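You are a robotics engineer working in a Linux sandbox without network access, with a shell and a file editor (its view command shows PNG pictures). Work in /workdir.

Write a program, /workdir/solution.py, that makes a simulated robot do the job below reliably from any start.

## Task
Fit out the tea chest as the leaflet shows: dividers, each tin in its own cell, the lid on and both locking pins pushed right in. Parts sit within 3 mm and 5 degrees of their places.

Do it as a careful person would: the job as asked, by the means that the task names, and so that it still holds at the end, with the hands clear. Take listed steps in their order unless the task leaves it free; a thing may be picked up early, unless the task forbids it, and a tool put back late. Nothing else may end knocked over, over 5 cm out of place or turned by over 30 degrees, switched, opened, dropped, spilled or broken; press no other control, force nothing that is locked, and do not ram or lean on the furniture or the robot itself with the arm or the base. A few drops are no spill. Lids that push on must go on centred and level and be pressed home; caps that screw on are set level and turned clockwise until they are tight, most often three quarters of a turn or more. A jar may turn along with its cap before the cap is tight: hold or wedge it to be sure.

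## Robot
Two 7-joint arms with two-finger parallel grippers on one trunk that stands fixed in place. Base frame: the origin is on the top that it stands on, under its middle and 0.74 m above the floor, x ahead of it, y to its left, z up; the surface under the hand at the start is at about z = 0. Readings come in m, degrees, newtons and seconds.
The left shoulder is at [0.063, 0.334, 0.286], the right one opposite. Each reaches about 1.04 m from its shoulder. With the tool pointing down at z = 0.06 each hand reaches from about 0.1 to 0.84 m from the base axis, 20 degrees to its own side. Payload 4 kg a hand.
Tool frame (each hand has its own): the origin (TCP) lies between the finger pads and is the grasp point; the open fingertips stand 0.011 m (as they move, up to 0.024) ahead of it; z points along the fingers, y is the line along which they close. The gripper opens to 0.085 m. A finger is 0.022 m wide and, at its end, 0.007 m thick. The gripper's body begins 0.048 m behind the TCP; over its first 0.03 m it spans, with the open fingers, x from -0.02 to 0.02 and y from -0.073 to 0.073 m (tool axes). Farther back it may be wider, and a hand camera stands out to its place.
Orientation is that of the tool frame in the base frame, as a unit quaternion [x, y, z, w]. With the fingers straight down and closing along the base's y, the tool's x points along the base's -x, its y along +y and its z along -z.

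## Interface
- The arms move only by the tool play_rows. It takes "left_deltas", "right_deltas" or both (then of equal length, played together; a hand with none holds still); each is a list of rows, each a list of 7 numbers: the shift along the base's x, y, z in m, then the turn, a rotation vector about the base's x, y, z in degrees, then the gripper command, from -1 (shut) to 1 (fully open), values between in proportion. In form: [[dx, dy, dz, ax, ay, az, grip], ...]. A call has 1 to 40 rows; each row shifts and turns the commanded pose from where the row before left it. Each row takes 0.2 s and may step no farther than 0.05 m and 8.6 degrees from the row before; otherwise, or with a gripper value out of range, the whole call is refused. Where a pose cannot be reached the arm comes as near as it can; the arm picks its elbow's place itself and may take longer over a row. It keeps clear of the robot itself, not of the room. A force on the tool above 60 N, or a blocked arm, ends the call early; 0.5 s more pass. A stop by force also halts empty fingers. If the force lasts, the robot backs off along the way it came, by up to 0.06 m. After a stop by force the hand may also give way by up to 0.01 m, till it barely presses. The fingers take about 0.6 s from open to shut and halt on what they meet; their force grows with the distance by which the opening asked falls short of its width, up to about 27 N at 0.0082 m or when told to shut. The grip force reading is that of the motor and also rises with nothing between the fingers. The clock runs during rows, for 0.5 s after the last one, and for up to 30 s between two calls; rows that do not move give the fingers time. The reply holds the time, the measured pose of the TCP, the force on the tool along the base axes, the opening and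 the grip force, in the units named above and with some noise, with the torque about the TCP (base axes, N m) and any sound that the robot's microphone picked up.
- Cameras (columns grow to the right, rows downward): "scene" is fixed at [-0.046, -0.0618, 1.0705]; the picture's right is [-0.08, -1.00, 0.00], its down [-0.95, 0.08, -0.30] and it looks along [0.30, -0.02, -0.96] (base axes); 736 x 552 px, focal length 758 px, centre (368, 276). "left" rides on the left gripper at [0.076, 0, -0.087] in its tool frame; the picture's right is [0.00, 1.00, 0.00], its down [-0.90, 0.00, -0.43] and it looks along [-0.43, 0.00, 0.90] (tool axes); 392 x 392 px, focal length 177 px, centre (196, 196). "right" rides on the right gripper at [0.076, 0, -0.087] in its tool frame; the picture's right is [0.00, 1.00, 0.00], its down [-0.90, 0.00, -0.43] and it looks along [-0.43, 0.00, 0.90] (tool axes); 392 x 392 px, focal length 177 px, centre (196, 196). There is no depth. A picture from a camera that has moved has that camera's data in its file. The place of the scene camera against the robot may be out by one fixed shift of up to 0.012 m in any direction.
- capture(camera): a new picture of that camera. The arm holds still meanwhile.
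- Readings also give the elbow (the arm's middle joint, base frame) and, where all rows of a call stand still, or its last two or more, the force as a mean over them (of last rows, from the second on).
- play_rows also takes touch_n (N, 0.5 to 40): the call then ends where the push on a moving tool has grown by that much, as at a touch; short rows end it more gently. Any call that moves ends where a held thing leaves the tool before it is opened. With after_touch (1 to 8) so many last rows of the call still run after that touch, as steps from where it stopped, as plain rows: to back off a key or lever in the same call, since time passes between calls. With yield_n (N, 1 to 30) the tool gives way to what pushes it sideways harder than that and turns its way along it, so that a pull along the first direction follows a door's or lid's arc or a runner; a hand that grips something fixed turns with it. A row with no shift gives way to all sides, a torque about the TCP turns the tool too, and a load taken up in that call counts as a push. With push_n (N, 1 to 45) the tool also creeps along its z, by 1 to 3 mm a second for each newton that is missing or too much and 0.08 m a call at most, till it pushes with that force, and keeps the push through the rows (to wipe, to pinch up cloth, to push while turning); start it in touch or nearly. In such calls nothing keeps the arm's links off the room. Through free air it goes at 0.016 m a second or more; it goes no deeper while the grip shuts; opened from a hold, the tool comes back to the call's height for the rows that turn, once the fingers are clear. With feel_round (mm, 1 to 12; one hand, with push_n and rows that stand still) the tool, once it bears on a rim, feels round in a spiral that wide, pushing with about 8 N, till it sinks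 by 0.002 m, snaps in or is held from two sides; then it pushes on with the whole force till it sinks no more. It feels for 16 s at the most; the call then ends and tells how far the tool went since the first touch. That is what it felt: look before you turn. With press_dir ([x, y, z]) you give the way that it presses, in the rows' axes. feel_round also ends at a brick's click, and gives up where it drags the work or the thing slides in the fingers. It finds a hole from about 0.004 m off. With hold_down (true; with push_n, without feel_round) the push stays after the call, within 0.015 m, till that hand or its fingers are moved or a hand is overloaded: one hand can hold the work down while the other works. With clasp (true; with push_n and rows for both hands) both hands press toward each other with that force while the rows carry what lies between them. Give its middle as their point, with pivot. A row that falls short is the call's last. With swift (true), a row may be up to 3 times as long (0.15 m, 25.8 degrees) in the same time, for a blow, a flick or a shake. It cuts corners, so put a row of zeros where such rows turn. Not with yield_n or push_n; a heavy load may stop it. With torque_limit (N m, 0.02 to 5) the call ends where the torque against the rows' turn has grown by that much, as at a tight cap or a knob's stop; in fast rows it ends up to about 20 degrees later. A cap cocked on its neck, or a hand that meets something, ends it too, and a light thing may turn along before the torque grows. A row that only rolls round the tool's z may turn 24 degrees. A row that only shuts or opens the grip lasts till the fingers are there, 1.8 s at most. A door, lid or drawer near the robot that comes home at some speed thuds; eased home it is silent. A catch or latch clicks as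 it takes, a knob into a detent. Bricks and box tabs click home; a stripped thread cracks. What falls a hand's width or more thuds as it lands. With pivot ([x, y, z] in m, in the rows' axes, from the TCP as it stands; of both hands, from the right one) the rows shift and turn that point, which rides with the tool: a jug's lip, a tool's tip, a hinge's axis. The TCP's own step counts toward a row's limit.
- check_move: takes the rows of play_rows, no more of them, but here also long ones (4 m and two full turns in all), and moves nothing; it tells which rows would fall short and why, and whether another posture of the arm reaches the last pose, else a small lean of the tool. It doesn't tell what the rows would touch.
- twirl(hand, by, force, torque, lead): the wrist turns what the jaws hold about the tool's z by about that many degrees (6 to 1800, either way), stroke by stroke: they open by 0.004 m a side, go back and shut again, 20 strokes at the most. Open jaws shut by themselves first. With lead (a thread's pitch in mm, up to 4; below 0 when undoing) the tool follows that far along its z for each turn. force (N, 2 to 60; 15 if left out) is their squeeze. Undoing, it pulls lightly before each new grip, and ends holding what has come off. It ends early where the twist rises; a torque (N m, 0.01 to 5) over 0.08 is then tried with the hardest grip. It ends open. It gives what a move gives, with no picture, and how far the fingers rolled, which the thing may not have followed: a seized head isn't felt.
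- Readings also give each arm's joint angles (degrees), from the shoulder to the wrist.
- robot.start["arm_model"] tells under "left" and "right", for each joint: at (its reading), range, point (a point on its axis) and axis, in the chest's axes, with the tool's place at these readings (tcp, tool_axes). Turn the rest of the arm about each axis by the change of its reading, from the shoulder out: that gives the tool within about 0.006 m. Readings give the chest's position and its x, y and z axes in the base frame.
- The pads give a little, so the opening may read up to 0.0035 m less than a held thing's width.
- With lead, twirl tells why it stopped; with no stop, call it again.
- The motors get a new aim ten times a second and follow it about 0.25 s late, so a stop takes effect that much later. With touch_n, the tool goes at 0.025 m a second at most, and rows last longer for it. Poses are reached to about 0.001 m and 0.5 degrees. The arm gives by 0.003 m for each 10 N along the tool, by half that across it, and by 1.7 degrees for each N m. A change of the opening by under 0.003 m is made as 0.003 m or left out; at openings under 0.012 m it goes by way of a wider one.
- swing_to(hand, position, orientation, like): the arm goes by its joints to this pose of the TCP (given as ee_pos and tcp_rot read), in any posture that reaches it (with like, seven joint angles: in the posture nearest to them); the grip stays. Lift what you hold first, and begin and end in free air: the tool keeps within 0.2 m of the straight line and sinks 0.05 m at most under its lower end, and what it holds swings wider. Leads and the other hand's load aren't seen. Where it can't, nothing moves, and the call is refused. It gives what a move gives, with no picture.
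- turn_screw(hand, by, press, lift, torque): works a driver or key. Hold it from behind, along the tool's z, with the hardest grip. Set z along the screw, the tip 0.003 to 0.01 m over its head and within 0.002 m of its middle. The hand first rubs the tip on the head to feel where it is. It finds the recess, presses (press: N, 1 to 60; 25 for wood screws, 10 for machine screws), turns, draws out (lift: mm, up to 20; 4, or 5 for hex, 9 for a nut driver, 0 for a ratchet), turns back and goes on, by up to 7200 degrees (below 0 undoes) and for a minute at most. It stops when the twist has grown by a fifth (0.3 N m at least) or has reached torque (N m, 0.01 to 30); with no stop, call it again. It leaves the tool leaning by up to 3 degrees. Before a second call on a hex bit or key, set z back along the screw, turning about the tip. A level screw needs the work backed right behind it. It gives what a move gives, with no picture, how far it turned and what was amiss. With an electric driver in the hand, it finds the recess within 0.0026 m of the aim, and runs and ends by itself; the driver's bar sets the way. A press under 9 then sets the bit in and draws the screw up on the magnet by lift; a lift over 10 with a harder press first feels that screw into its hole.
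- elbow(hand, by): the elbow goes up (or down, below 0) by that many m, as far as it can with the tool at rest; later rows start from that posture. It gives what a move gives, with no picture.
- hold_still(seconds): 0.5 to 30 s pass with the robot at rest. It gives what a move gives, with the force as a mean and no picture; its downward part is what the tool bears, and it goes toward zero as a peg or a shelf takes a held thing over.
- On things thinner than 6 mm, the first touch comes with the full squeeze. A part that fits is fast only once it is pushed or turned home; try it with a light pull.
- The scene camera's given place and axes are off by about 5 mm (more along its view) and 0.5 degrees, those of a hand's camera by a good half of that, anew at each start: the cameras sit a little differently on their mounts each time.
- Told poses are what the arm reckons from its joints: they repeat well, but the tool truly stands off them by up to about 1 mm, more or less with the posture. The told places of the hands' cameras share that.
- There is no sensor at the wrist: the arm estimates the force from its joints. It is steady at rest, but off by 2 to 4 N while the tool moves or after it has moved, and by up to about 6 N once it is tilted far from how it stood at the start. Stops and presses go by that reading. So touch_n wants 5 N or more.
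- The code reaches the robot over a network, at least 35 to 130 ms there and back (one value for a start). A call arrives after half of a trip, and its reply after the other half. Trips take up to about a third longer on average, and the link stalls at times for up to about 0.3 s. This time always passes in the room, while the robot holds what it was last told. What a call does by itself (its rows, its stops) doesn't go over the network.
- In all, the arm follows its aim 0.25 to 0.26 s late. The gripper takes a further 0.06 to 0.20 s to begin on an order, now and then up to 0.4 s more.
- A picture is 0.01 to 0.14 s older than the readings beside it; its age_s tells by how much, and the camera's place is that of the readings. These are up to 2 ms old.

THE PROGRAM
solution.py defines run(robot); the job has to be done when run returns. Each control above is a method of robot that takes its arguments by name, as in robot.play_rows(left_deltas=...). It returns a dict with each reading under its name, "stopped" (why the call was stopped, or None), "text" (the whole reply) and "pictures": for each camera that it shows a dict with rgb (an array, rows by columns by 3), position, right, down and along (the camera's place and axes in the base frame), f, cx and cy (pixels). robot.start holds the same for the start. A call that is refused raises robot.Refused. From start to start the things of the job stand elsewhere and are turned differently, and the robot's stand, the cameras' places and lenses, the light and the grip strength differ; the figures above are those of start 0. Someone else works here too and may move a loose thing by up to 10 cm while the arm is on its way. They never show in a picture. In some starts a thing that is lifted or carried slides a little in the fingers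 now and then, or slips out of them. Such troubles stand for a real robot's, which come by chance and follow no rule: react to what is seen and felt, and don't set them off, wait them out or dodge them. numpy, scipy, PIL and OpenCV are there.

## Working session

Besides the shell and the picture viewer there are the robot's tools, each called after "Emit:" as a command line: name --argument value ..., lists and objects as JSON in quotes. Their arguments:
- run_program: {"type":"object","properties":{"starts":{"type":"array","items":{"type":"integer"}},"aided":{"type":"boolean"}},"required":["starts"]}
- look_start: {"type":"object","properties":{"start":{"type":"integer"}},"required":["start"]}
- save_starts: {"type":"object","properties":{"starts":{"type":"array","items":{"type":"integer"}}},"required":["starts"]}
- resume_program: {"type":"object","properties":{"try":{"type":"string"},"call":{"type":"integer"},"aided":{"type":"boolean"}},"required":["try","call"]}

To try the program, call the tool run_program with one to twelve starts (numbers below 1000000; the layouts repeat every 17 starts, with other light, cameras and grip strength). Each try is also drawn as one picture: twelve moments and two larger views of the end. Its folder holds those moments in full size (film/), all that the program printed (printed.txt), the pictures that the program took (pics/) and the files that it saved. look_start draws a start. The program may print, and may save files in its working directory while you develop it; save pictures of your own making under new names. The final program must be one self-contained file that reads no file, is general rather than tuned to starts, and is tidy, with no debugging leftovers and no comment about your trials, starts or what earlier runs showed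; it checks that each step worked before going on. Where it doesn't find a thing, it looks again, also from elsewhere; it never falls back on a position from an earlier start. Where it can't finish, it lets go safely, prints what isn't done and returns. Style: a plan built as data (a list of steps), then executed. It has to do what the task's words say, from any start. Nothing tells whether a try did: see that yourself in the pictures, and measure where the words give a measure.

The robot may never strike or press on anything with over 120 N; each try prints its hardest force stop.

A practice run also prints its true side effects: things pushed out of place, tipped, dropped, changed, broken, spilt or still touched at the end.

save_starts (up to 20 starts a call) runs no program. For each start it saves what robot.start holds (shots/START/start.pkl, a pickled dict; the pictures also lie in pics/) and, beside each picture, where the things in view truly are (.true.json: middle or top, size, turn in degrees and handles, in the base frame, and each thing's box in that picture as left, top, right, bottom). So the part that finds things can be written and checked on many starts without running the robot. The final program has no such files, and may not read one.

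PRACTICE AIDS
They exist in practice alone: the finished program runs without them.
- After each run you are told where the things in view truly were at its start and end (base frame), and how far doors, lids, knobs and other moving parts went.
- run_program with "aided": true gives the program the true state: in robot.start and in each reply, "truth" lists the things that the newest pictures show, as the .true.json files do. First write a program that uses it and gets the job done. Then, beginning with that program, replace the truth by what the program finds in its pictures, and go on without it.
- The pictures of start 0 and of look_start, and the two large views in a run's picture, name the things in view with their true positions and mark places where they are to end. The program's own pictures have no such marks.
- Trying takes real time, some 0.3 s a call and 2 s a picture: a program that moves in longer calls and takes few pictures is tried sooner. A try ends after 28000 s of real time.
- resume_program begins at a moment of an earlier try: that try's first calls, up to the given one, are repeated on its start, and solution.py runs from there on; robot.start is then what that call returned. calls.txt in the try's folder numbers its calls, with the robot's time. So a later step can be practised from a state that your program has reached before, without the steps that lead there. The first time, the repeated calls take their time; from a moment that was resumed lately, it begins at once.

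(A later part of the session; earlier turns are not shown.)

```bash
cd /workdir && cat src/a_head.py src/b_geom.py src/c_hand.py src/d1_shapes.py
```

```text
"""Fits out the tea chest: four dividers, nine tins, the lid and two locking pins.

All places come from the hand cameras. One arm works while the other is parked overhead.
Lengths are in metres and angles in degrees unless a name or comment says otherwise.
"""
from collections import namedtuple
from contextlib import suppress
from copy import copy
from functools import lru_cache
from itertools import islice, product
from typing import Callable, NamedTuple

import cv2
import numpy as np
from scipy.linalg import block_diag
from scipy.sparse import csr_matrix
from scipy.sparse.csgraph import dijkstra
from scipy.spatial.transform import Rotation

MM = 0.001
EX, EY, EZ = np.eye(3)
CORNERS = np.array(list(product((-1, 1), repeat=3)))
HANDS = ("left", "right")


class Setback(Exception):
    """An attempt went wrong in a way that a fresh look and another attempt may mend."""


# ---------------------------------------------------------------- geometry

def unit(v):
    v = np.asarray(v, float)
    return v / (np.linalg.norm(v, axis=-1, keepdims=True) + 1e-12)


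def turn(axis, degrees):
    return Rotation.from_rotvec(unit(axis) * np.radians(degrees)).as_matrix()


def aimed(z):
    """A rotation that turns the z axis into this direction."""
    return Rotation.align_vectors([unit(z)], [EZ])[0].as_matrix()


def pose(p=(0, 0, 0), R=np.eye(3)):
    p, R = np.asarray(p, float), np.asarray(R, float)
    T = np.zeros(np.broadcast_shapes(p.shape[:-1], R.shape[:-2]) + (4, 4))
    T[..., :3, :3], T[..., :3, 3], T[..., 3, 3] = R, p, 1
    return T


def inv(T):
    Rt = np.swapaxes(T[..., :3, :3], -1, -2)
    return pose(-(Rt @ T[..., :3, 3:])[..., 0], Rt)


def apply(T, points):
    """Points moved by one pose, or by each pose of a stack."""
    shift = T[..., None, :3, 3] if np.ndim(points) > 1 else T[..., :3, 3]
    return np.asarray(points, float) @ np.swapaxes(T[..., :3, :3], -1, -2) + shift


def twist(x):
    """The pose made of a shift x[:3] and a rotation vector x[3:] in radians."""
    x = np.array(x, float)
    return pose(x[..., :3], Rotation.from_rotvec(x[..., 3:]).as_matrix())


def untwist(T):
    return np.concatenate([T[..., :3, 3], Rotation.from_matrix(T[..., :3, :3]).as_rotvec()], -1)


def apart(A, B):
    """The distance and the angle between two poses."""
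    x = untwist(inv(A) @ B)
    return np.linalg.norm(x[..., :3], axis=-1), np.degrees(np.linalg.norm(x[..., 3:], axis=-1))


def raised(T, height):
    return pose(np.multiply.outer(height, EZ)) @ T


def tilt(T):
    """How far the fingers at a tool pose point away from straight down."""
    return np.degrees(np.arccos(np.clip(-T[..., 2, 2], -1, 1)))


def nearest(poses, T):
    """Of some poses, the one that is turned most like T."""
    return poses[apart(T, poses)[1].argmin()]


def heading(T):
    return np.degrees(np.arctan2(T[1, 0], T[0, 0]))


def levelled(T, z):
    return pose([T[0, 3], T[1, 3], z], turn(EZ, heading(T)))


def downward(yaw):
    """The tool's rotation with the fingers straight down."""
    return turn(EZ, yaw) @ np.diag([-1.0, 1.0, -1.0])


Box = namedtuple("Box", "T half radius", defaults=(0.0,))


def block(lo, hi, scale=MM):
    lo, hi = np.multiply(lo, scale), np.multiply(hi, scale)
    return Box(pose((lo + hi) / 2), np.abs(hi - lo) / 2)


def capsule(a, b, radius):
    axis = np.subtract(b, a)
    return Box(pose(np.add(a, b) / 2, aimed(axis)), EZ * np.linalg.norm(axis) / 2, radius)


def moved(T, boxes):
    return [Box(T @ box.T, box.half, box.radius) for box in boxes]


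def narrowed(boxes, by):
    return [Box(box.T, box.half - (by, by, 0), box.radius) for box in boxes]


def distance(box, points):
    d = np.abs((points - box.T[:3, 3]) @ box.T[:3, :3]) - box.half
    outside = np.maximum(d, 0)
    return np.sqrt(np.einsum("...i,...i", outside, outside)) + np.minimum(d.max(-1), 0) - box.radius


def least_distance(boxes, points):
    least = np.full(len(points), np.inf)
    for box in boxes:
        np.minimum(least, distance(box, points), out=least)
    return least


def clearance(centres, radii, boxes, enough=0.04):
    """For each set of balls in centres[..., n, 3], the least room that the boxes leave it."""
    least = np.full(centres.shape[:-2], enough)
    flat = centres.reshape(-1, *centres.shape[-2:])
    lo, hi = flat.min(0), flat.max(0)
    reach = np.linalg.norm(hi - lo, axis=1) / 2 + radii + enough
    for box in boxes:
        near = distance(box, (lo + hi) / 2) < reach
        if near.any():
            least = np.minimum(least, (distance(box, centres[..., near, :]) - radii[near]).min(-1))
    return least


def hidden(points, eye, boxes, shrink=0.2 * MM):
    """Which points have a box between them and the eye."""
    result = np.zeros(points.shape[:-1], bool)
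    for box in boxes:
        start = (points - box.T[:3, 3]) @ box.T[:3, :3]
        ray = (eye - points) @ box.T[:3, :3] + 1e-12
        half = box.half + box.radius - shrink
        a, b = (-half - start) / ray, (half - start) / ray
        enter, leave = np.minimum(a, b).max(-1), np.maximum(a, b).min(-1)
        result |= (leave > np.maximum(enter, 0)) & (enter < 1)
    return result


def lowest(T, balls):
    """The height of the lowest point of a body made of balls, at one pose or at each of a stack."""
    return (T[..., 2, :3] @ balls[:, :3].T - balls[:, 3]).min(-1) + T[..., 2, 3]


def skin(boxes, step):
    """Balls of no radius over the surfaces of the boxes."""
    balls = [np.zeros((0, 4))]
    for box in boxes:
        half = box.half + box.radius
        grid = np.array(list(product(*[np.linspace(-h, h, 2 + int(2 * h / step)) for h in half])))
        grid = apply(box.T, grid[np.isclose(np.abs(grid), half).any(1)])
        balls.append(np.c_[grid, np.zeros(len(grid))])
    return np.vstack(balls)


# ---------------------------------------------------------------- the robot's body

FULL_GAP = 85 * MM
PALM = [block((-20, -75, -105), (20, 75, -28)), block((40, -45, -175), (103, 45, -80)),
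        capsule((0, 0, -0.12), (0, 0, -0.31), 0.046)]
MAST = [capsule((0, 0, 0), (0, 0, 0.06), 0.048), block((-110, -28, 75), (78, 28, 118)),
        capsule((0, 0, 0.1), (-0.15, -0.02, 0.71), 0.025), capsule((-0.12, -0.06, 0.82), (-0.12, 0.04, 0.82), 0.08)]


def fingertip(gap):
    """How far the fingertips stand ahead of the TCP at this opening."""
    link = 56.5 * MM
    return 11 * MM + 0.913 * (np.sqrt(link ** 2 - (gap / 2 - 5 * MM) ** 2) - np.sqrt(link ** 2 - (37.5 * MM) ** 2))


def finger_boxes(gap):
    """Pads and finger backs in the tool frame."""
    y, z = gap / 2 / MM, fingertip(gap) / MM
    return [box for s in (1, -1) for box in (block((-11, s * y, z - 37.5), (11, s * (y + 7), z)),
                                             block((-7.5, s * (y + 7), z - 40), (7.5, s * (y + 14), z - 6)))]


@lru_cache(maxsize=None)
def linkage_balls(gap_mm):
    """Balls (x, y, z, radius) that fill the hand behind its fingers, in the tool frame."""
    y, z, shut = gap_mm / 2, fingertip(gap_mm * MM) / MM, 1 - gap_mm / 85
    knuckle, joint = np.array([y + 7.5, z - 44]), np.array([y + 26, z - 50])
    crank = np.array([62 + 12 * shut - 17 * shut ** 2, -92 + 24 * shut])
    links = [(knuckle, joint, 4, (-7, 7), 7.5), (joint, crank, 6, (-7, 7), 8),
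             (knuckle, (12.7, -83), 7, (-13, 0, 13), 7), ((0, -68), (20, -70), 3, (-5, 5), 17),
             ((0, -95), (25, -95), 2, (-8, 8), 28), ((0, -158), (30, -158), 3, (40, 62), 19)]
    balls = [(x, s * p[0], p[1], r) for a, b, n, xs, r in links
             for p in np.linspace(a, b, n) for x in xs for s in (1, -1)]
    balls += [(0, 0, back, 43) for back in range(-125, -311, -23)]
    balls += [(79, 0, -102, 31), (50, 0, -118, 14)]
    return np.array(balls) * MM


@lru_cache(maxsize=None)
def _hand_balls(gap_mm):
    return np.vstack([skin(finger_boxes(gap_mm * MM), 5.6 * MM), linkage_balls(gap_mm)])


def hand_balls(gap):
    return _hand_balls(int(round(gap / MM)))


def room_for(poses, balls, boxes, enough=0.04):
    """The clearance of a body made of balls at each of the poses."""
    poses = np.asarray(poses)
    if poses.ndim == 2:
        return float(room_for(poses[None], balls, boxes, enough)[0])
    parts = [clearance(apply(poses[i:i + 64], balls[:, :3]), balls[:, 3], boxes, enough)
             for i in range(0, len(poses), 64)]
    return np.concatenate(parts) if parts else np.zeros(0)


# ---------------------------------------------------------------- what the parts look like

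Colour = namedtuple("Colour", "hue spread saturation value")
COLOURS = {
    "red": Colour(2, 12, (0.3, 2), (0.25, 9)), "orange": Colour(21, 8, (0.58, 2), (0.4, 9)),
    "yellow": Colour(48, 8, (0.58, 2), (0.3, 9)), "green": Colour(113, 19, (0.24, 2), (0.15, 9)),
    "blue": Colour(221, 16, (0.33, 2), (0.25, 9)), "purple": Colour(270, 22, (0.2, 2), (0.15, 9)),
    "pink": Colour(338, 14, (0.18, 0.52), (0.25, 9)), "black": Colour(0, 999, (-1, 0.4), (-1, 0.42)),
    "white": Colour(0, 999, (-1, 0.16), (0.42, 9)), "walnut": Colour(21, 12, (0.22, 2), (-1, 0.85)),
    "maple": Colour(39, 10, (0.17, 0.68), (0.3, 9)), "ivory": Colour(43, 18, (0.07, 0.34), (0.1, 9)),
    "brass": Colour(46, 9, (0.5, 2), (0.25, 9)), "mat": Colour(138, 26, (0.12, 2), (0.15, 9)),
}

Edges = namedtuple("Edges", "points tangents faces smooth lengths")
Shape = namedtuple("Shape", "edges solids hull core middle symmetries rests girth bare")
ALONG_X = pose(R=np.array([EY, EZ, EX]).T)
ALONG_Y = pose(R=np.array([EX, EZ, -EY]).T)


def rectangle(x, y, rounding=0.0):
    angles = np.radians([0, 30, 60, 90] if rounding else [0])
    corner = np.c_[np.cos(angles), np.sin(angles)] * rounding + (x - rounding, y - rounding)
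    return np.vstack([corner, corner[::-1] * (-1, 1), -corner, corner[::-1] * (1, -1)])


def circle(radius):
    angles = np.radians(np.arange(0, 360, 20))
    return radius * np.c_[np.cos(angles), np.sin(angles)]


def mirrored(half):
    return np.vstack([half, np.array(half[::-1]) * (-1, 1)])


def prism(outline, lo, hi, step, frame=np.eye(4), rims=(-1, 1), hollow=False):
    """Rows of samples along the edges of a prism, given in mm with an anticlockwise outline.

    A row holds the point, the tangent, the normals of the two faces that meet there, whether
    they meet smoothly (so that only a silhouette shows) and the length that the sample stands for.
    """
    corners = np.c_[outline, np.zeros(len(outline))]
    ends = np.roll(corners, -1, 0)
    sides = np.cross(unit(ends - corners), EZ) * (-1 if hollow else 1)
    lines = []
    for a, b, side, before in zip(corners, ends, sides, np.roll(sides, 1, 0)):
        lines.append((a + lo * EZ, a + hi * EZ, side, before, side @ before > 0.8))
        for rim in rims:
            z = (hi if rim > 0 else lo) * EZ
            lines.append((a + z, b + z, side, EZ if hollow else rim * EZ, False))
    rows, R = [], frame[:3, :3]
    for a, b, one, other, smooth in lines:
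        length = np.linalg.norm(b - a)
        count = max(1, round(length / step))
        for t in (np.arange(count) + 0.5) / count:
            rows.append([*apply(frame, (a + t * (b - a)) * MM), *R @ unit(b - a), *R @ one, *R @ other,
                         smooth, length / count * MM])
    return np.array(rows)


def make_shape(prisms, solids, symmetries, rests, girth, core=None, bare=()):
    """Rests are the ways the shape may lie on the plane z = 0; girth is about half its width.

    The core is a region that nothing else can take up, even if the pose is a little off.
    Bare are the boxes round an end that lacks the shape's colour.
    """
    rows = np.vstack(prisms)
    rows = rows[np.random.default_rng(0).permutation(len(rows))]
    edges = Edges(rows[:, :3], rows[:, 3:6], rows[:, 6:12].reshape(-1, 2, 3), rows[:, 12] > 0, rows[:, 13])
    lying = [pose(-EZ * (edges.points @ R[2]).min(), R) for R in rests]
    core = skin([Box(solids[0].T, np.maximum(solids[0].half - 4.5 * MM, MM / 10))] if core is None else core, 3 * MM)
    return Shape(edges, solids, skin(solids, 12 * MM), core[:, :3], edges.points.mean(0), pose(R=symmetries),
                 np.array(lying), girth * MM, bare)


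def patch(half_length, lines, normal):
    """Points with their normal, on lines along x that pass through the given (y, z)."""
    return np.array([[x * MM, y * MM, z * MM, *normal] for y, z in lines
                     for x in np.linspace(-half_length, half_length, 12)])


LEVEL, HALF_TURN, UPSIDE_DOWN = np.eye(3), turn(EZ, 180), turn(EX, 180)
CHEST_RIM, CHEST_FLOOR, LID_SEAT, LID_HEIGHT, KNOB_TOP = 56.5, 10, 40, 41.5, 69
LID_HALF = np.array([78.5, 93.5])
HOLE_HEIGHT = 8.6
TIN_HALF = np.array([23.5, 18.5, 31.5])
PIN_HEAD, PIN_SHANK, PIN_RADIUS, PIN_OVER_CRADLE = 15, 12, 6, 2.9
MAT_HEIGHT = 9


def make_chest():
    quarter = np.array([(65, 24.5), (68, 24.5), (68, 30.5), (65, 30.5), (65, 80),
                        (25.5, 80), (25.5, 83), (19.5, 83), (19.5, 80)])
    half = mirrored(quarter)
    walls = [block((sx * x0, sy * y0, 0), (sx * x, sy * y, z))
             for x, y, z in ((72, 87, CHEST_RIM), (78.5, 93.5, 38))
             for sx, sy, x0, y0 in ((1, 1, 68, -y), (-1, 1, 68, -y), (1, 1, -x, 83), (1, -1, -x, 83))]
    prisms = [prism(rectangle(78.5, 93.5), 0, 38, 8), prism(rectangle(72, 87), 38, CHEST_RIM, 6, rims=[1]),
              prism(np.vstack([half, -half]), CHEST_RIM - 6, CHEST_RIM, 7, rims=[1], hollow=True)]
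    return make_shape(prisms, walls + [block((-72, -87, 0), (72, 87, CHEST_FLOOR))], [LEVEL, HALF_TURN], [LEVEL], 60)


def make_divider(half_length, slot, slots_up):
    foot = [(half_length - 1.5, -20), (half_length, -13), (half_length, 20)]
    if slots_up:
        half = foot + [(slot + 5.6, 20), (slot + 3, 15), (slot + 3, 0), (slot - 3, 0), (slot - 3, 20)]
    else:
        half = [(slot - 4.5, -20), (slot - 2.7, -15), (slot - 2.7, 0), (slot + 2.7, 0), (slot + 2.7, -15),
                (slot + 4.5, -20)] + foot
    return make_shape([prism(mirrored(half), -2.3, 2.3, 6, ALONG_Y)],
                      [block((-half_length, -2.3, -20), (half_length, 2.3, 20))], [LEVEL, HALF_TURN],
                      [LEVEL, turn(EX, 90), turn(EX, 45), turn(EX, -45), turn(EY, 20), turn(EY, -20)], 12,
                      [block((-12, -0.1, -15), (12, 0.1, 15))])


CHEST = make_chest()
LONG_DIVIDER = make_divider(82, 27.5, True)
SHORT_DIVIDER = make_divider(67, 22.5, False)
LONG_SLOTS, SHORT_SLOTS = (np.array([(x, 0, up * z) for x in (slot, -slot) for z in range(4, 17, 3)]) * MM
                           for slot, up in ((27.5, 1), (22.5, -1)))
TIN = make_shape([prism(rectangle(23, 18.2, 5.3), -29.8, 31.2, 5)], [block(-TIN_HALF, TIN_HALF)],
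                 [LEVEL, HALF_TURN],
                 [LEVEL, UPSIDE_DOWN] + [turn(axis, a) for axis in (EX, EY) for a in (90, 22, -22, 48, -48)], 15,
                 bare=[block((-24, -19, -31), (24, 19, -29))])
TIN_PRINTED = np.vstack([patch(13, [(y, 31) for y in (-2, 0, 2)], EZ)]
                        + [patch(14, [(18.2 * s, z) for z in (-26, -24, -18, -16)], s * EY) for s in (1, -1)])
TIN_PLAIN = np.vstack([patch(13, [(y, -30) for y in (-2, 0, 2)], -EZ), patch(13, [(-11, 31), (11, 31)], EZ)]
                      + [patch(14, [(18.2 * s, z) for z in (26, 24, 18, 16)], s * EY) for s in (1, -1)])
LID = make_shape([prism(rectangle(*LID_HALF), 0, LID_HEIGHT, 7), prism(circle(13), 56, 65, 5, rims=[])],
                 [block((*-LID_HALF, 0), (*LID_HALF, LID_HEIGHT)), block((-12, -12, LID_HEIGHT), (12, 12, KNOB_TOP))],
                 [LEVEL, HALF_TURN], [LEVEL] + [turn(turn(EZ, way) @ EX, 22) for way in range(0, 360, 45)], 60,
                 [block((-72, -87, LID_HEIGHT - 3), (72, 87, LID_HEIGHT - 2))])
SHUT_CHEST = make_shape([prism(rectangle(*LID_HALF), 0, LID_SEAT + LID_HEIGHT, 7)],
                        [block((*-LID_HALF, 0), (*LID_HALF, LID_SEAT + LID_HEIGHT))], [LEVEL, HALF_TURN], [LEVEL], 60)
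PIN = make_shape([prism(circle(PIN_RADIUS), 0, PIN_HEAD, 2.5, ALONG_X),
                  prism(circle(3), 2.5 - PIN_SHANK, 0, 2.5, ALONG_X, rims=[]),
                  prism(circle(1), -PIN_SHANK, 0.5 - PIN_SHANK, 2.5, ALONG_X, rims=[-1])],
                 [block((0, -4.5, -4.5), (PIN_HEAD, 4.5, 4.5)), block((-PIN_SHANK, -0.5, -0.5), (0, 0.5, 0.5))],
                 [turn(EX, roll) for roll in range(-30, 31, 5)], [LEVEL, HALF_TURN, turn(EY, 90)], 5)


def make_board(half, rounding, height, holes=(), handle=()):
    """A board with round corners that lies on the table. A hole is (x, y, radius)."""
    prisms = [prism(rectangle(*half, rounding), 0, height, 8)]
    prisms += [prism(circle(radius) + (x, y), height - 2, height, 8, rims=[1], hollow=True) for x, y, radius in holes]
    cuts = rounding * np.array([(0, 0.55), (0.55, 0), (0.2, 0.2)])
    solids = [block((*(cut - half), -30), (*(half - cut), height)) for cut in cuts] + list(handle)
    return make_shape(prisms, solids, [LEVEL], [LEVEL], 100, [])


def make_leaflet():
    """A board that leans back over a thin foot. It is told by its brown picture of the chest from above."""
    face = pose(R=turn(EZ, -90) @ turn(EX, 60))
    solids = moved(face, [block((-210, 0, -4), (210, 304, 0))]) + [block((0, -210, -30), (193, 210, 3))]
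    return make_shape([prism(rectangle(40.5, 34.5) + (100.5, 50), 0, 0.1, 4, face)], solids, [LEVEL], [LEVEL], 100, [])


MAT = make_board((125, 135), 15, MAT_HEIGHT)
CRUET_STAND = make_board((75, 112), 35, 18, [*product((47, -47), (35.5, -35.5), [17]), (0, 89, 14.5), (0, -89, 14.5)],
                         [block((-7, -7, 0), (7, 7, 86))])
LEAFLET = make_leaflet()
```

```bash
cd /workdir && cat src/d2_vision.py
```

```text
# ---------------------------------------------------------------- fitting shapes to pictures

Evidence = namedtuple("Evidence", "owner by_part by_camera outline offset strength length")
Found = namedtuple("Found", "T support seen")
LOOSE = np.array([0.02, 0.02, 0.02, 0.3, 0.3, 0.3])
ON_ITS_SIDE = np.array([0.02, 0.02, 0.02, 1e-3, 0.05, 0.3])
IN_ITS_HOLE = np.array([0.01, 4e-4, 2e-4, 1e-3, 0.05, 0.02])
FLAT = np.array([0.02, 0.02, 1e-4, 2e-4, 2e-4, 0.3])
ONE_VIEW = np.array([0.02, 0.02, 0.02, 2e-3, 2e-3, 0.03])
HARDLY_TURNED = np.array([0.02, 0.02, 0.02, 0.025, 0.025, 0.025])
SEARCH = ((14, 400), (11, 120), (8, 50), (6, 24), (4, 12), (3, 8), (2, 8), (1.5, 8))
POLISH = ((4, 8), (3, 8), (2, 8), (1.5, 8), (1.5, 8))
TAPS = np.linspace(-1.5, 1.5, 19)
FAR = 9.0
SWELL = 0.6
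SURE = 0.3
TINT = 70


def band(values, lo, hi, softness):
    return np.clip(np.minimum(values - lo, hi - values) / softness + 0.5, 0, 1)


def lookup(image, uv, interpolation=cv2.INTER_LINEAR):
    """An image's values at any array of pixel positions."""
    flat = uv.reshape(-1, 2).astype(np.float32)
    padded = np.vstack([flat, np.zeros((1024 - len(flat) % 1024, 2), np.float32)]).reshape(-1, 1024, 2)
    values = cv2.remap(image, padded, None, interpolation, borderMode=cv2.BORDER_REPLICATE)
    return values.reshape(-1, *image.shape[2:])[:len(flat)].reshape(uv.shape[:-1] + image.shape[2:])


def gradient_products(image):
    gx, gy = (np.atleast_3d(cv2.Sobel(image, -1, *order, ksize=1)) for order in ((1, 0), (0, 1)))
    return np.dstack([(gx * gx).sum(2), (gx * gy).sum(2), (gy * gy).sum(2)])


def told_pose(picture):
    axes = np.array([picture[key] for key in ("right", "down", "along")]).T
    return pose(picture["position"], Rotation.from_matrix(axes).as_matrix())


class Camera:
    """A hand camera: how it truly sits against its told place, and its colour cast."""

    def __init__(self, mount):
        self.mount, self.correction = mount, np.eye(4)
        self.greys = []

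    def balanced(self, rgb):
        """The picture scaled so that the bare table is about (1, 1, 1)."""
        pixels = cv2.blur(rgb, (3, 3))[::3, ::3].reshape(-1, 3).astype(np.float32)
        brightest = pixels.max(1)
        grey = pixels[(pixels.min(1) > 0.75 * brightest) & (brightest > 80) & (brightest < 250)]
        if len(grey) > len(pixels) / 8 or not self.greys:
            self.greys.append(np.median(grey if len(grey) else pixels, 0))
        return rgb.astype(np.float32) / np.median(self.greys, 0).astype(np.float32)


class View:
    """One picture, with the furniture and the parts of the robot that stood in its way."""

    def __init__(self, picture, camera, tool, gap, blockers):
        self.told, self.camera, self.tool, self.gap = told_pose(picture), camera, tool, gap
        self.blockers = blockers + moved(tool, finger_boxes(gap))
        self.f, self.centre = picture["f"], np.array([picture["cx"], picture["cy"]]) - 0.5
        self.rgb = camera.balanced(np.asarray(picture["rgb"]))
        self.size = np.array(self.rgb.shape[1::-1])
        self.hsv = cv2.cvtColor(cv2.GaussianBlur(self.rgb, (0, 0), 0.8), cv2.COLOR_RGB2HSV)
        self.slopes, self.backdrop = {}, None

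    @property
    def T(self):
        return self.told @ self.camera.correction

    def bearing(self, point):
        """The direction from a point to the camera."""
        return unit(self.T[:3, 3] - point)

    def pixels(self, local):
        return self.f * local[..., :2] / np.maximum(local[..., 2:], 1e-3) + self.centre

    def project(self, points):
        local = apply(inv(self.T), points)
        return self.pixels(local), local[..., 2]

    def likeness(self, colour):
        """How well each pixel suits a colour, from 0 to 1."""
        hue, spread, saturation, value = COLOURS[colour]
        h, s, v = cv2.split(self.hsv)
        return (band((h - hue + 180) % 360 - 180, -spread, spread, 6) * band(s, *saturation, 0.08)
                * band(v, *value, 0.12))

    def slope(self, blur):
        """The colour gradient's products xx, xy and yy, in units of the picture's grain."""
        if blur not in self.slopes:
            smooth = np.sqrt(self.rgb + 0.05)
            smooth = cv2.GaussianBlur(cv2.medianBlur(smooth, 5) if blur > 1 else smooth, (0, 0), blur)
            products = gradient_products(smooth)
            self.slopes[blur] = products / np.median(products[..., 0] + products[..., 2])
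        return self.slopes[blur]

    def draw_depths(self, depths, boxes):
        for box in moved(inv(self.T), boxes):
            half = box.half + box.radius * 0.9
            corners = apply(box.T, CORNERS * half)
            if corners[:, 2].max() < 0.02:
                continue
            uv = self.pixels(corners)
            (u0, v0), (u1, v1) = np.clip([uv.min(0), uv.max(0) + 2], 0, self.size).astype(int)
            u, v = ((np.arange(a, b) - c) / self.f for a, b, c in zip((u0, v0), (u1, v1), self.centre))
            enter, leave = np.float32(0), np.float32(np.inf)
            for axis, h in zip(box.T[:3, :3].T, half):
                ray = np.add.outer(np.float32(v * axis[1]), np.float32(u * axis[0] + axis[2])) + 1e-12
                a, b = np.float32(axis @ box.T[:3, 3] - h) / ray, np.float32(axis @ box.T[:3, 3] + h) / ray
                enter, leave = np.maximum(enter, np.minimum(a, b)), np.minimum(leave, np.maximum(a, b))
            patch = depths[v0:v1, u0:u1]
            np.minimum(patch, enter, out=patch, where=(leave > enter) & (enter > 0))
        return depths

    def depths(self, boxes):
        """The depth of the nearest known thing at each pixel, with a small margin round each."""
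        if self.backdrop is None:
            self.backdrop = self.draw_depths(np.full(self.size[::-1], FAR, np.float32), self.blockers)
            balls = linkage_balls(round(self.gap / MM))
            for (u, v), z, radius in zip(*self.project(apply(self.tool, balls[:, :3])), balls[:, 3]):
                if z > 0.03 and radius < 0.02:
                    cv2.circle(self.backdrop, (int(u), int(v)), int(self.f * radius / z), 0, -1)
        return cv2.erode(self.draw_depths(self.backdrop.copy(), boxes), np.ones((3, 3), np.uint8))

    def shows(self, uv, depth, depths):
        inside = (depth > 0.02) & (uv > 3).all(-1) & (uv < self.size - 4).all(-1)
        return inside & (lookup(depths, uv, cv2.INTER_NEAREST) > depth - 3 * MM)


class Sight:
    """A view made ready for finding one colour among known things."""

    def __init__(self, view, colour, boxes):
        self.view, self.depths, self.likeness = view, view.depths(boxes), view.likeness(colour)
        self.tinted, self.layers = colour == "ivory", {}

    def layer(self, blur):
        """The slopes and the likeness. Ivory differs from the table by its tint alone, so that counts as an edge."""
        if blur not in self.layers:
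            slope, likeness = self.view.slope(blur), cv2.GaussianBlur(self.likeness, (0, 0), blur)
            if self.tinted:
                slope = slope + TINT * blur * gradient_products(likeness)
            self.layers[blur] = np.dstack([slope, likeness])
        return self.layers[blur]

    def evidence(self, shape, poses, reach):
        """For each edge sample in sight, how far off the best picture edge lies within reach pixels."""
        view = self.view
        count = max(70, len(shape.edges.points) * 8 // max(8, len(poses)))
        points, tangents, faces, smooth, lengths = (column[:count] for column in shape.edges)
        relative = inv(view.T) @ poses
        eyes = inv(relative)[:, :3, 3]
        facing = np.einsum("hi,mki->hmk", eyes, faces) > np.einsum("mi,mki->mk", points, faces)
        outline = facing[..., 0] != facing[..., 1]
        owner, k = np.nonzero(outline | (facing[..., 0] & ~smooth))
        R = relative[owner, :3, :3]
        local = np.einsum("nij,nj->ni", R, points[k]) + relative[owner, :3, 3]
        uv = view.pixels(local)
        ok = view.shows(uv, local[:, 2], self.depths)
        if len(shape.solids) > 1:
            ok &= ~hidden(points[k], eyes[owner], shape.solids)
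        owner, k, R, local, uv = owner[ok], k[ok], R[ok], local[ok], uv[ok]

        across = np.cross(tangents[k], unit(eyes[owner] - points[k]))
        length = lengths[k] * np.linalg.norm(across, axis=1) * view.f / local[:, 2] * len(shape.edges.points) / len(points)
        across = unit(across) * np.where(np.einsum("ni,nki->n", across, faces[k]) < 0, -1, 1)[:, None]
        seen_across = np.einsum("nij,nj->ni", R, across)
        normal = unit(seen_across[:, :2])
        gain = view.f / (local[:, 2:] * np.linalg.norm(seen_across[:, :2], axis=1, keepdims=True) + 1e-9)
        bare = (least_distance(shape.bare, points) < 0)[k] & facing[owner, k, 1]
        return Evidence(owner, gain * np.c_[across, np.cross(points[k], across)],
                        -gain * np.c_[seen_across, np.cross(local, seen_across)], outline[owner, k],
                        *self.best_edge(uv, normal, outline[owner, k], bare, reach), length)

    def best_edge(self, uv, normal, outline, bare, reach):
        """Searches along each outward normal for an edge with the part's colour on its inner side."""
        span = max(reach, 3)
        taps = (TAPS * span).astype(np.float32)
        layer = self.layer(0.8 if reach < 5 else 1.3 if reach < 10 else 2.0)
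        xx, xy, yy, likeness = np.moveaxis(lookup(layer, uv[:, None] + taps[:, None] * normal[:, None]), -1, 0)
        nx, ny = normal.T[:, :, None].astype(np.float32)
        power = (nx * nx * xx + 2 * nx * ny * xy + ny * ny * yy)
        clean = np.maximum(0, 3 * power - 2 * (xx + yy))[:, 3:-3]
        inner, outer = likeness[:, :-6], likeness[:, 6:]
        suits = np.where(outline[:, None], inner * (1 - 0.55 * outer), 0.45 * np.minimum(inner, outer))
        suits = np.maximum(suits, bare[:, None] * np.where(outline[:, None], 0.4 * (1 - inner), np.abs(inner - outer)))
        peak = (power[:, 3:-3] >= power[:, 2:-4]) & (power[:, 3:-3] > power[:, 4:-2])
        response = peak * clean / (clean + 6) * (0.12 + 0.88 * suits)
        best = (response * np.exp(-0.5 * (taps[3:-3] / (0.7 * reach)) ** 2)).argmax(1)
        each = np.arange(len(uv))
        a, b, c = (np.sqrt(np.maximum(power[each, best + i], 0)) for i in (2, 3, 4))
        nudge = np.clip(0.5 * (a - c) / np.minimum(a - 2 * b + c, -1e-6), -0.5, 0.5)
        return taps[best + 3] + nudge * (taps[1] - taps[0]), response[each, best]


def trust(evidence, reach):
    return evidence.length * evidence.strength / (1 + (2.5 * evidence.offset / reach) ** 2) / reach ** 2


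def prior_along(R, freedom):
    """The prior for a pose that is free by so much along and about the axes of a frame in which it is turned by R."""
    to_frame = np.kron(np.eye(2), R)
    return to_frame.T @ np.diag(freedom ** -2.0) @ to_frame


def fit(shape, poses, sights, stages=POLISH, freedom=LOOSE):
    """Draws each pose onto the edges in the pictures, and returns the best ones in order.

    A stage is (reach in pixels, poses kept). Freedom tells how far a pose may stray, along and
    about the shape's own axes, or is the matrix of that prior. A seventh unknown is how far
    the lens makes outlines swell.
    """
    poses = np.array(poses).reshape(-1, 4, 4)
    strayed = np.zeros((len(poses), 7))
    prior = block_diag(np.diag(freedom ** -2.0) if freedom.ndim == 1 else freedom, SWELL ** -2)
    for reach, keep in stages:
        found = Evidence(*map(np.concatenate, zip(*[sight.evidence(shape, poses, reach) for sight in sights])))
        total = csr_matrix((np.ones(len(found.owner)), (found.owner, np.arange(len(found.owner)))),
                           (len(poses), len(found.owner)))
        J = np.c_[found.by_part, found.outline]
        weighted = J * trust(found, reach)[:, None]
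        normal = (total @ (weighted[:, :, None] * J[:, None, :]).reshape(-1, 49)).reshape(-1, 7, 7) + prior
        step = np.linalg.solve(normal, (total @ (weighted * found.offset[:, None]) - strayed @ prior)[..., None])[..., 0]
        left = found.offset - np.einsum("ni,ni->n", J, step[found.owner])
        seen = total @ found.length
        support = total @ (found.length * found.strength * np.exp(-0.5 * (left / (0.3 * reach + 0.3)) ** 2))
        support = support / (seen + 0.15 * seen.max() + 1e-9) * 1.15
        order = np.argsort(-support)[:keep]
        step[:, 6] = 0
        poses, strayed = (poses @ twist(step[:, :6]))[order], (strayed + step)[order]
    return [Found(*values) for values in zip(poses, support[order], seen[order])]


def weight(found):
    """The length of edge that speaks for a fit, less what would be matched by chance."""
    return (found.support - 0.15) * found.seen


def scattered(T, step, heights=(0,)):
    """Poses all round one. Parallel edges close together can hold a single fit in the wrong place."""
    shifts = step * np.array(list(product((0, -1, 1, -2, 2), (0, -1, 1, -2, 2), heights)))
    return pose(shifts) @ T


def calibrate(camera, shape, T, sights):
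    """Corrects a camera's mount from views all round a level shape. Returns the shape's pose and the mean support.

    The shape is first fitted to each view alone, and the pose and mount then made to agree with those fits.
    """
    def seen(poses, reach):
        return [sight.evidence(shape, own[None], reach) for sight, own in zip(sights, poses)]

    def solve(J, offsets, weights):
        step = np.linalg.solve(J.T * weights @ J + prior, J.T * weights @ offsets - prior @ strayed)
        return step, offsets - J @ step

    prior = np.diag(np.r_[FLAT, 0.003, 0.003, 0.007, [0.006] * 3] ** -2.0)
    strayed = np.r_[np.zeros(6), untwist(camera.correction)]
    alone = [fit(shape, scattered(T, 4 * MM, (0, -2, 2)), [sight], SEARCH[2:], ONE_VIEW)[0].T for sight in sights]
    for reach in (None, 3, 2, 2, 1.5, 1.5):
        poses = [T] * len(sights) if reach else alone
        each = seen(poses, reach or 2)
        found = Evidence(*map(np.concatenate, zip(*each)))
        J = np.c_[found.by_part, found.by_camera]
        offsets = found.offset - np.concatenate([e.by_part @ untwist(inv(own) @ T) for e, own in zip(each, poses)])
        weights = trust(found, reach or 2)
        step, left = solve(J, offsets, weights)
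        for scale in () if reach else (4, 3, 2, 1, 1):
            step, left = solve(J, offsets, weights / (1 + (left / scale) ** 2))
        strayed += step
        T, camera.correction = T @ twist(step[:6]), camera.correction @ twist(step[6:])
    return T, found.length * found.strength @ np.exp(-0.5 * (left / 0.75) ** 2) / found.length.sum()


def votes(sights, maps, points, radius):
    """How much each point looks like the middle of a patch of that radius in all of the maps."""
    total, count = np.zeros(len(points)), np.zeros(len(points))
    for sight, image in zip(sights, maps):
        view, table = sight.view, cv2.integral(image)
        uv, depth = view.project(points)
        ok = view.shows(uv, depth - radius, sight.depths)
        means = []
        for scale in (1, 3):
            half = (scale * radius * view.f / depth[ok])[:, None]
            (u0, v0), (u1, v1) = (np.clip(uv[ok] + 1 + s * half + (s > 0), 0, view.size).astype(int).T for s in (-1, 1))
            means.append((table[v1, u1] - table[v0, u1] - table[v1, u0] + table[v0, u0]) / ((u1 - u0) * (v1 - v0)))
        weight = np.minimum(1, 0.3 / depth[ok]) ** 2
        total[ok] += weight * np.sqrt(np.maximum(0, means[0] - 0.8 * means[1]))
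        count[ok] += weight
    return total / (count + 0.4)


def dark_print(sight):
    """Where dark print stands on a pale ground: all that tells a white thing from the table."""
    grey = cv2.GaussianBlur(sight.view.rgb.mean(2), (0, 0), 0.7)
    ground = cv2.morphologyEx(grey, cv2.MORPH_CLOSE, np.ones((9, 9)))
    pale = cv2.erode(cv2.morphologyEx(sight.likeness, cv2.MORPH_CLOSE, np.ones((3, 3))), np.ones((7, 7)))
    dark = cv2.morphologyEx(cv2.blur(1 - grey / (ground + 0.02), (3, 3)), cv2.MORPH_OPEN, np.ones((3, 3)))
    unexplained = cv2.erode(sight.depths, np.ones((9, 9))) >= FAR
    return unexplained * pale * np.clip(14 * dark - 0.5, 0, 1)


def flipped(T):
    return T @ pose(R=UPSIDE_DOWN)


def lettering(T, sights):
    """How much more print shows where a tin at this pose has print than where it is plain."""
    means = []
    for patches in (TIN_PRINTED, TIN_PLAIN):
        points, normals = apply(T, patches[:, :3]), patches[:, 3:] @ T[:3, :3].T
        total, count = 0.0, 3.0
        for sight in sights:
            uv, depth = sight.view.project(points)
            facing = np.einsum("ni,ni->n", normals, sight.view.bearing(points))
            weight = sight.view.shows(uv, depth, sight.depths) * np.clip(facing - 0.25, 0, 1) * (0.2 / depth) ** 2
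            xx, _, yy = lookup(sight.view.slope(0.8), uv).T
            total, count = total + weight @ ((xx + yy) / (xx + yy + 12)), count + weight.sum()
        means.append(total / count)
    return means[0] - means[1]


def lid_uppermost(T, sights):
    """How much better a tin's print suits this pose than the one the other way up."""
    return (lettering(T, sights) - lettering(flipped(T), sights)) / 2 + 0.1 * T[2, 2]


def notches(slots, T, sights):
    """How much more a divider's slots stand out from the wood beside them than if it lay the other way up."""
    points = np.array([slots, slots * (1, 1, -1)]) + np.outer([0, -7.5 * MM, 7.5 * MM], EX)[:, None, None]
    total, count = 0.0, 0.3
    for sight in sights:
        uv, depth = sight.view.project(apply(T, points))
        facing = abs(T[:3, 1] @ sight.view.bearing(T[:3, 3]))
        weight = sight.view.shows(uv, depth, sight.depths).all((0, 1)) * facing * (0.2 / depth[0, 0]) ** 2
        colours = np.sqrt(lookup(sight.view.rgb, uv) + 0.05)
        this_way, other_way = np.minimum(1, 4 * np.linalg.norm(colours[1:] - colours[0], axis=-1).min(0))
        total, count = total + weight @ (this_way - other_way), count + weight.sum()
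    return total / count


def peaks(points, scores, spacing, count):
    chosen, scores = [], scores.copy()
    while len(chosen) < count and scores.max() > 0.08:
        chosen.append(points[scores.argmax()])
        scores[np.linalg.norm((points - chosen[-1])[:, :2], axis=1) < spacing] = 0
    return chosen


def guesses(shape, points):
    """Poses of a shape lying in any way on each of some points, and lying on a face all round them."""
    poses = np.vstack(pose(R=[turn(EZ, yaw) for yaw in range(0, 180, 18)])[:, None] @ shape.rests)
    poses[:, :2, 3] -= apply(poses, shape.middle)[:, :2]
    ring = pose(np.array([turn(EZ, angle) @ EX * min(0.7 * shape.girth, 0.025) for angle in range(0, 360, 60)]))
    poses = np.vstack([poses, *(ring[:, None] @ poses[np.abs(poses[:, 2, :3]).max(1) > 0.99])])
    return np.vstack(pose(points + 5 * MM * EZ)[:, None] @ poses)


def settled(shape, T, slack):
    """The pose set square if it lies on a face to within slack degrees, and lifted out of the table."""
    up = T[2, :3]
    face = np.eye(3)[np.abs(up).argmax()] * np.sign(up[np.abs(up).argmax()])
    if up @ face > np.cos(np.radians(slack)):
        T = T @ pose(shape.middle) @ twist([0, 0, 0, *np.cross(face, up)]) @ pose(-shape.middle)
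    return raised(T, max(0, -lowest(T, shape.hull)))


def filled(shape, T, sights):
    """The share of a pose's inside that shows the colour sought."""
    box = shape.solids[0]
    points = apply(T @ box.T, np.random.default_rng(0).uniform(-0.95, 0.95, (150, 3)) * box.half)
    shares = []
    for sight in sights:
        view = sight.view
        uv, depth = view.project(points)
        shown = view.shows(uv, depth, sight.depths) & ~hidden(points, view.T[:3, 3], moved(T, shape.bare))
        shares.append(lookup(sight.likeness, uv[shown]))
    shares = np.concatenate(shares)
    return shares.sum() / (len(shares) + 10)


def shown_share(points, sights):
    """How much each point shows the colour sought, over the views in which nothing hides it."""
    total, count = 0.0, 1e-6
    for sight in sights:
        uv, depth = sight.view.project(points)
        shown = sight.view.shows(uv, depth, sight.depths)
        total, count = total + shown * lookup(sight.likeness, uv), count + shown
    return total / count


def colour_share(colour, points, normal, views):
    """The share of some points on a flat face that shows a colour, over the views that face it."""
    shares = [lookup(view.likeness(colour), view.project(points)[0]).mean()
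              for view in views if view.bearing(points[0]) @ normal > 0.3]
    return np.mean(shares) if shares else 0.0
```

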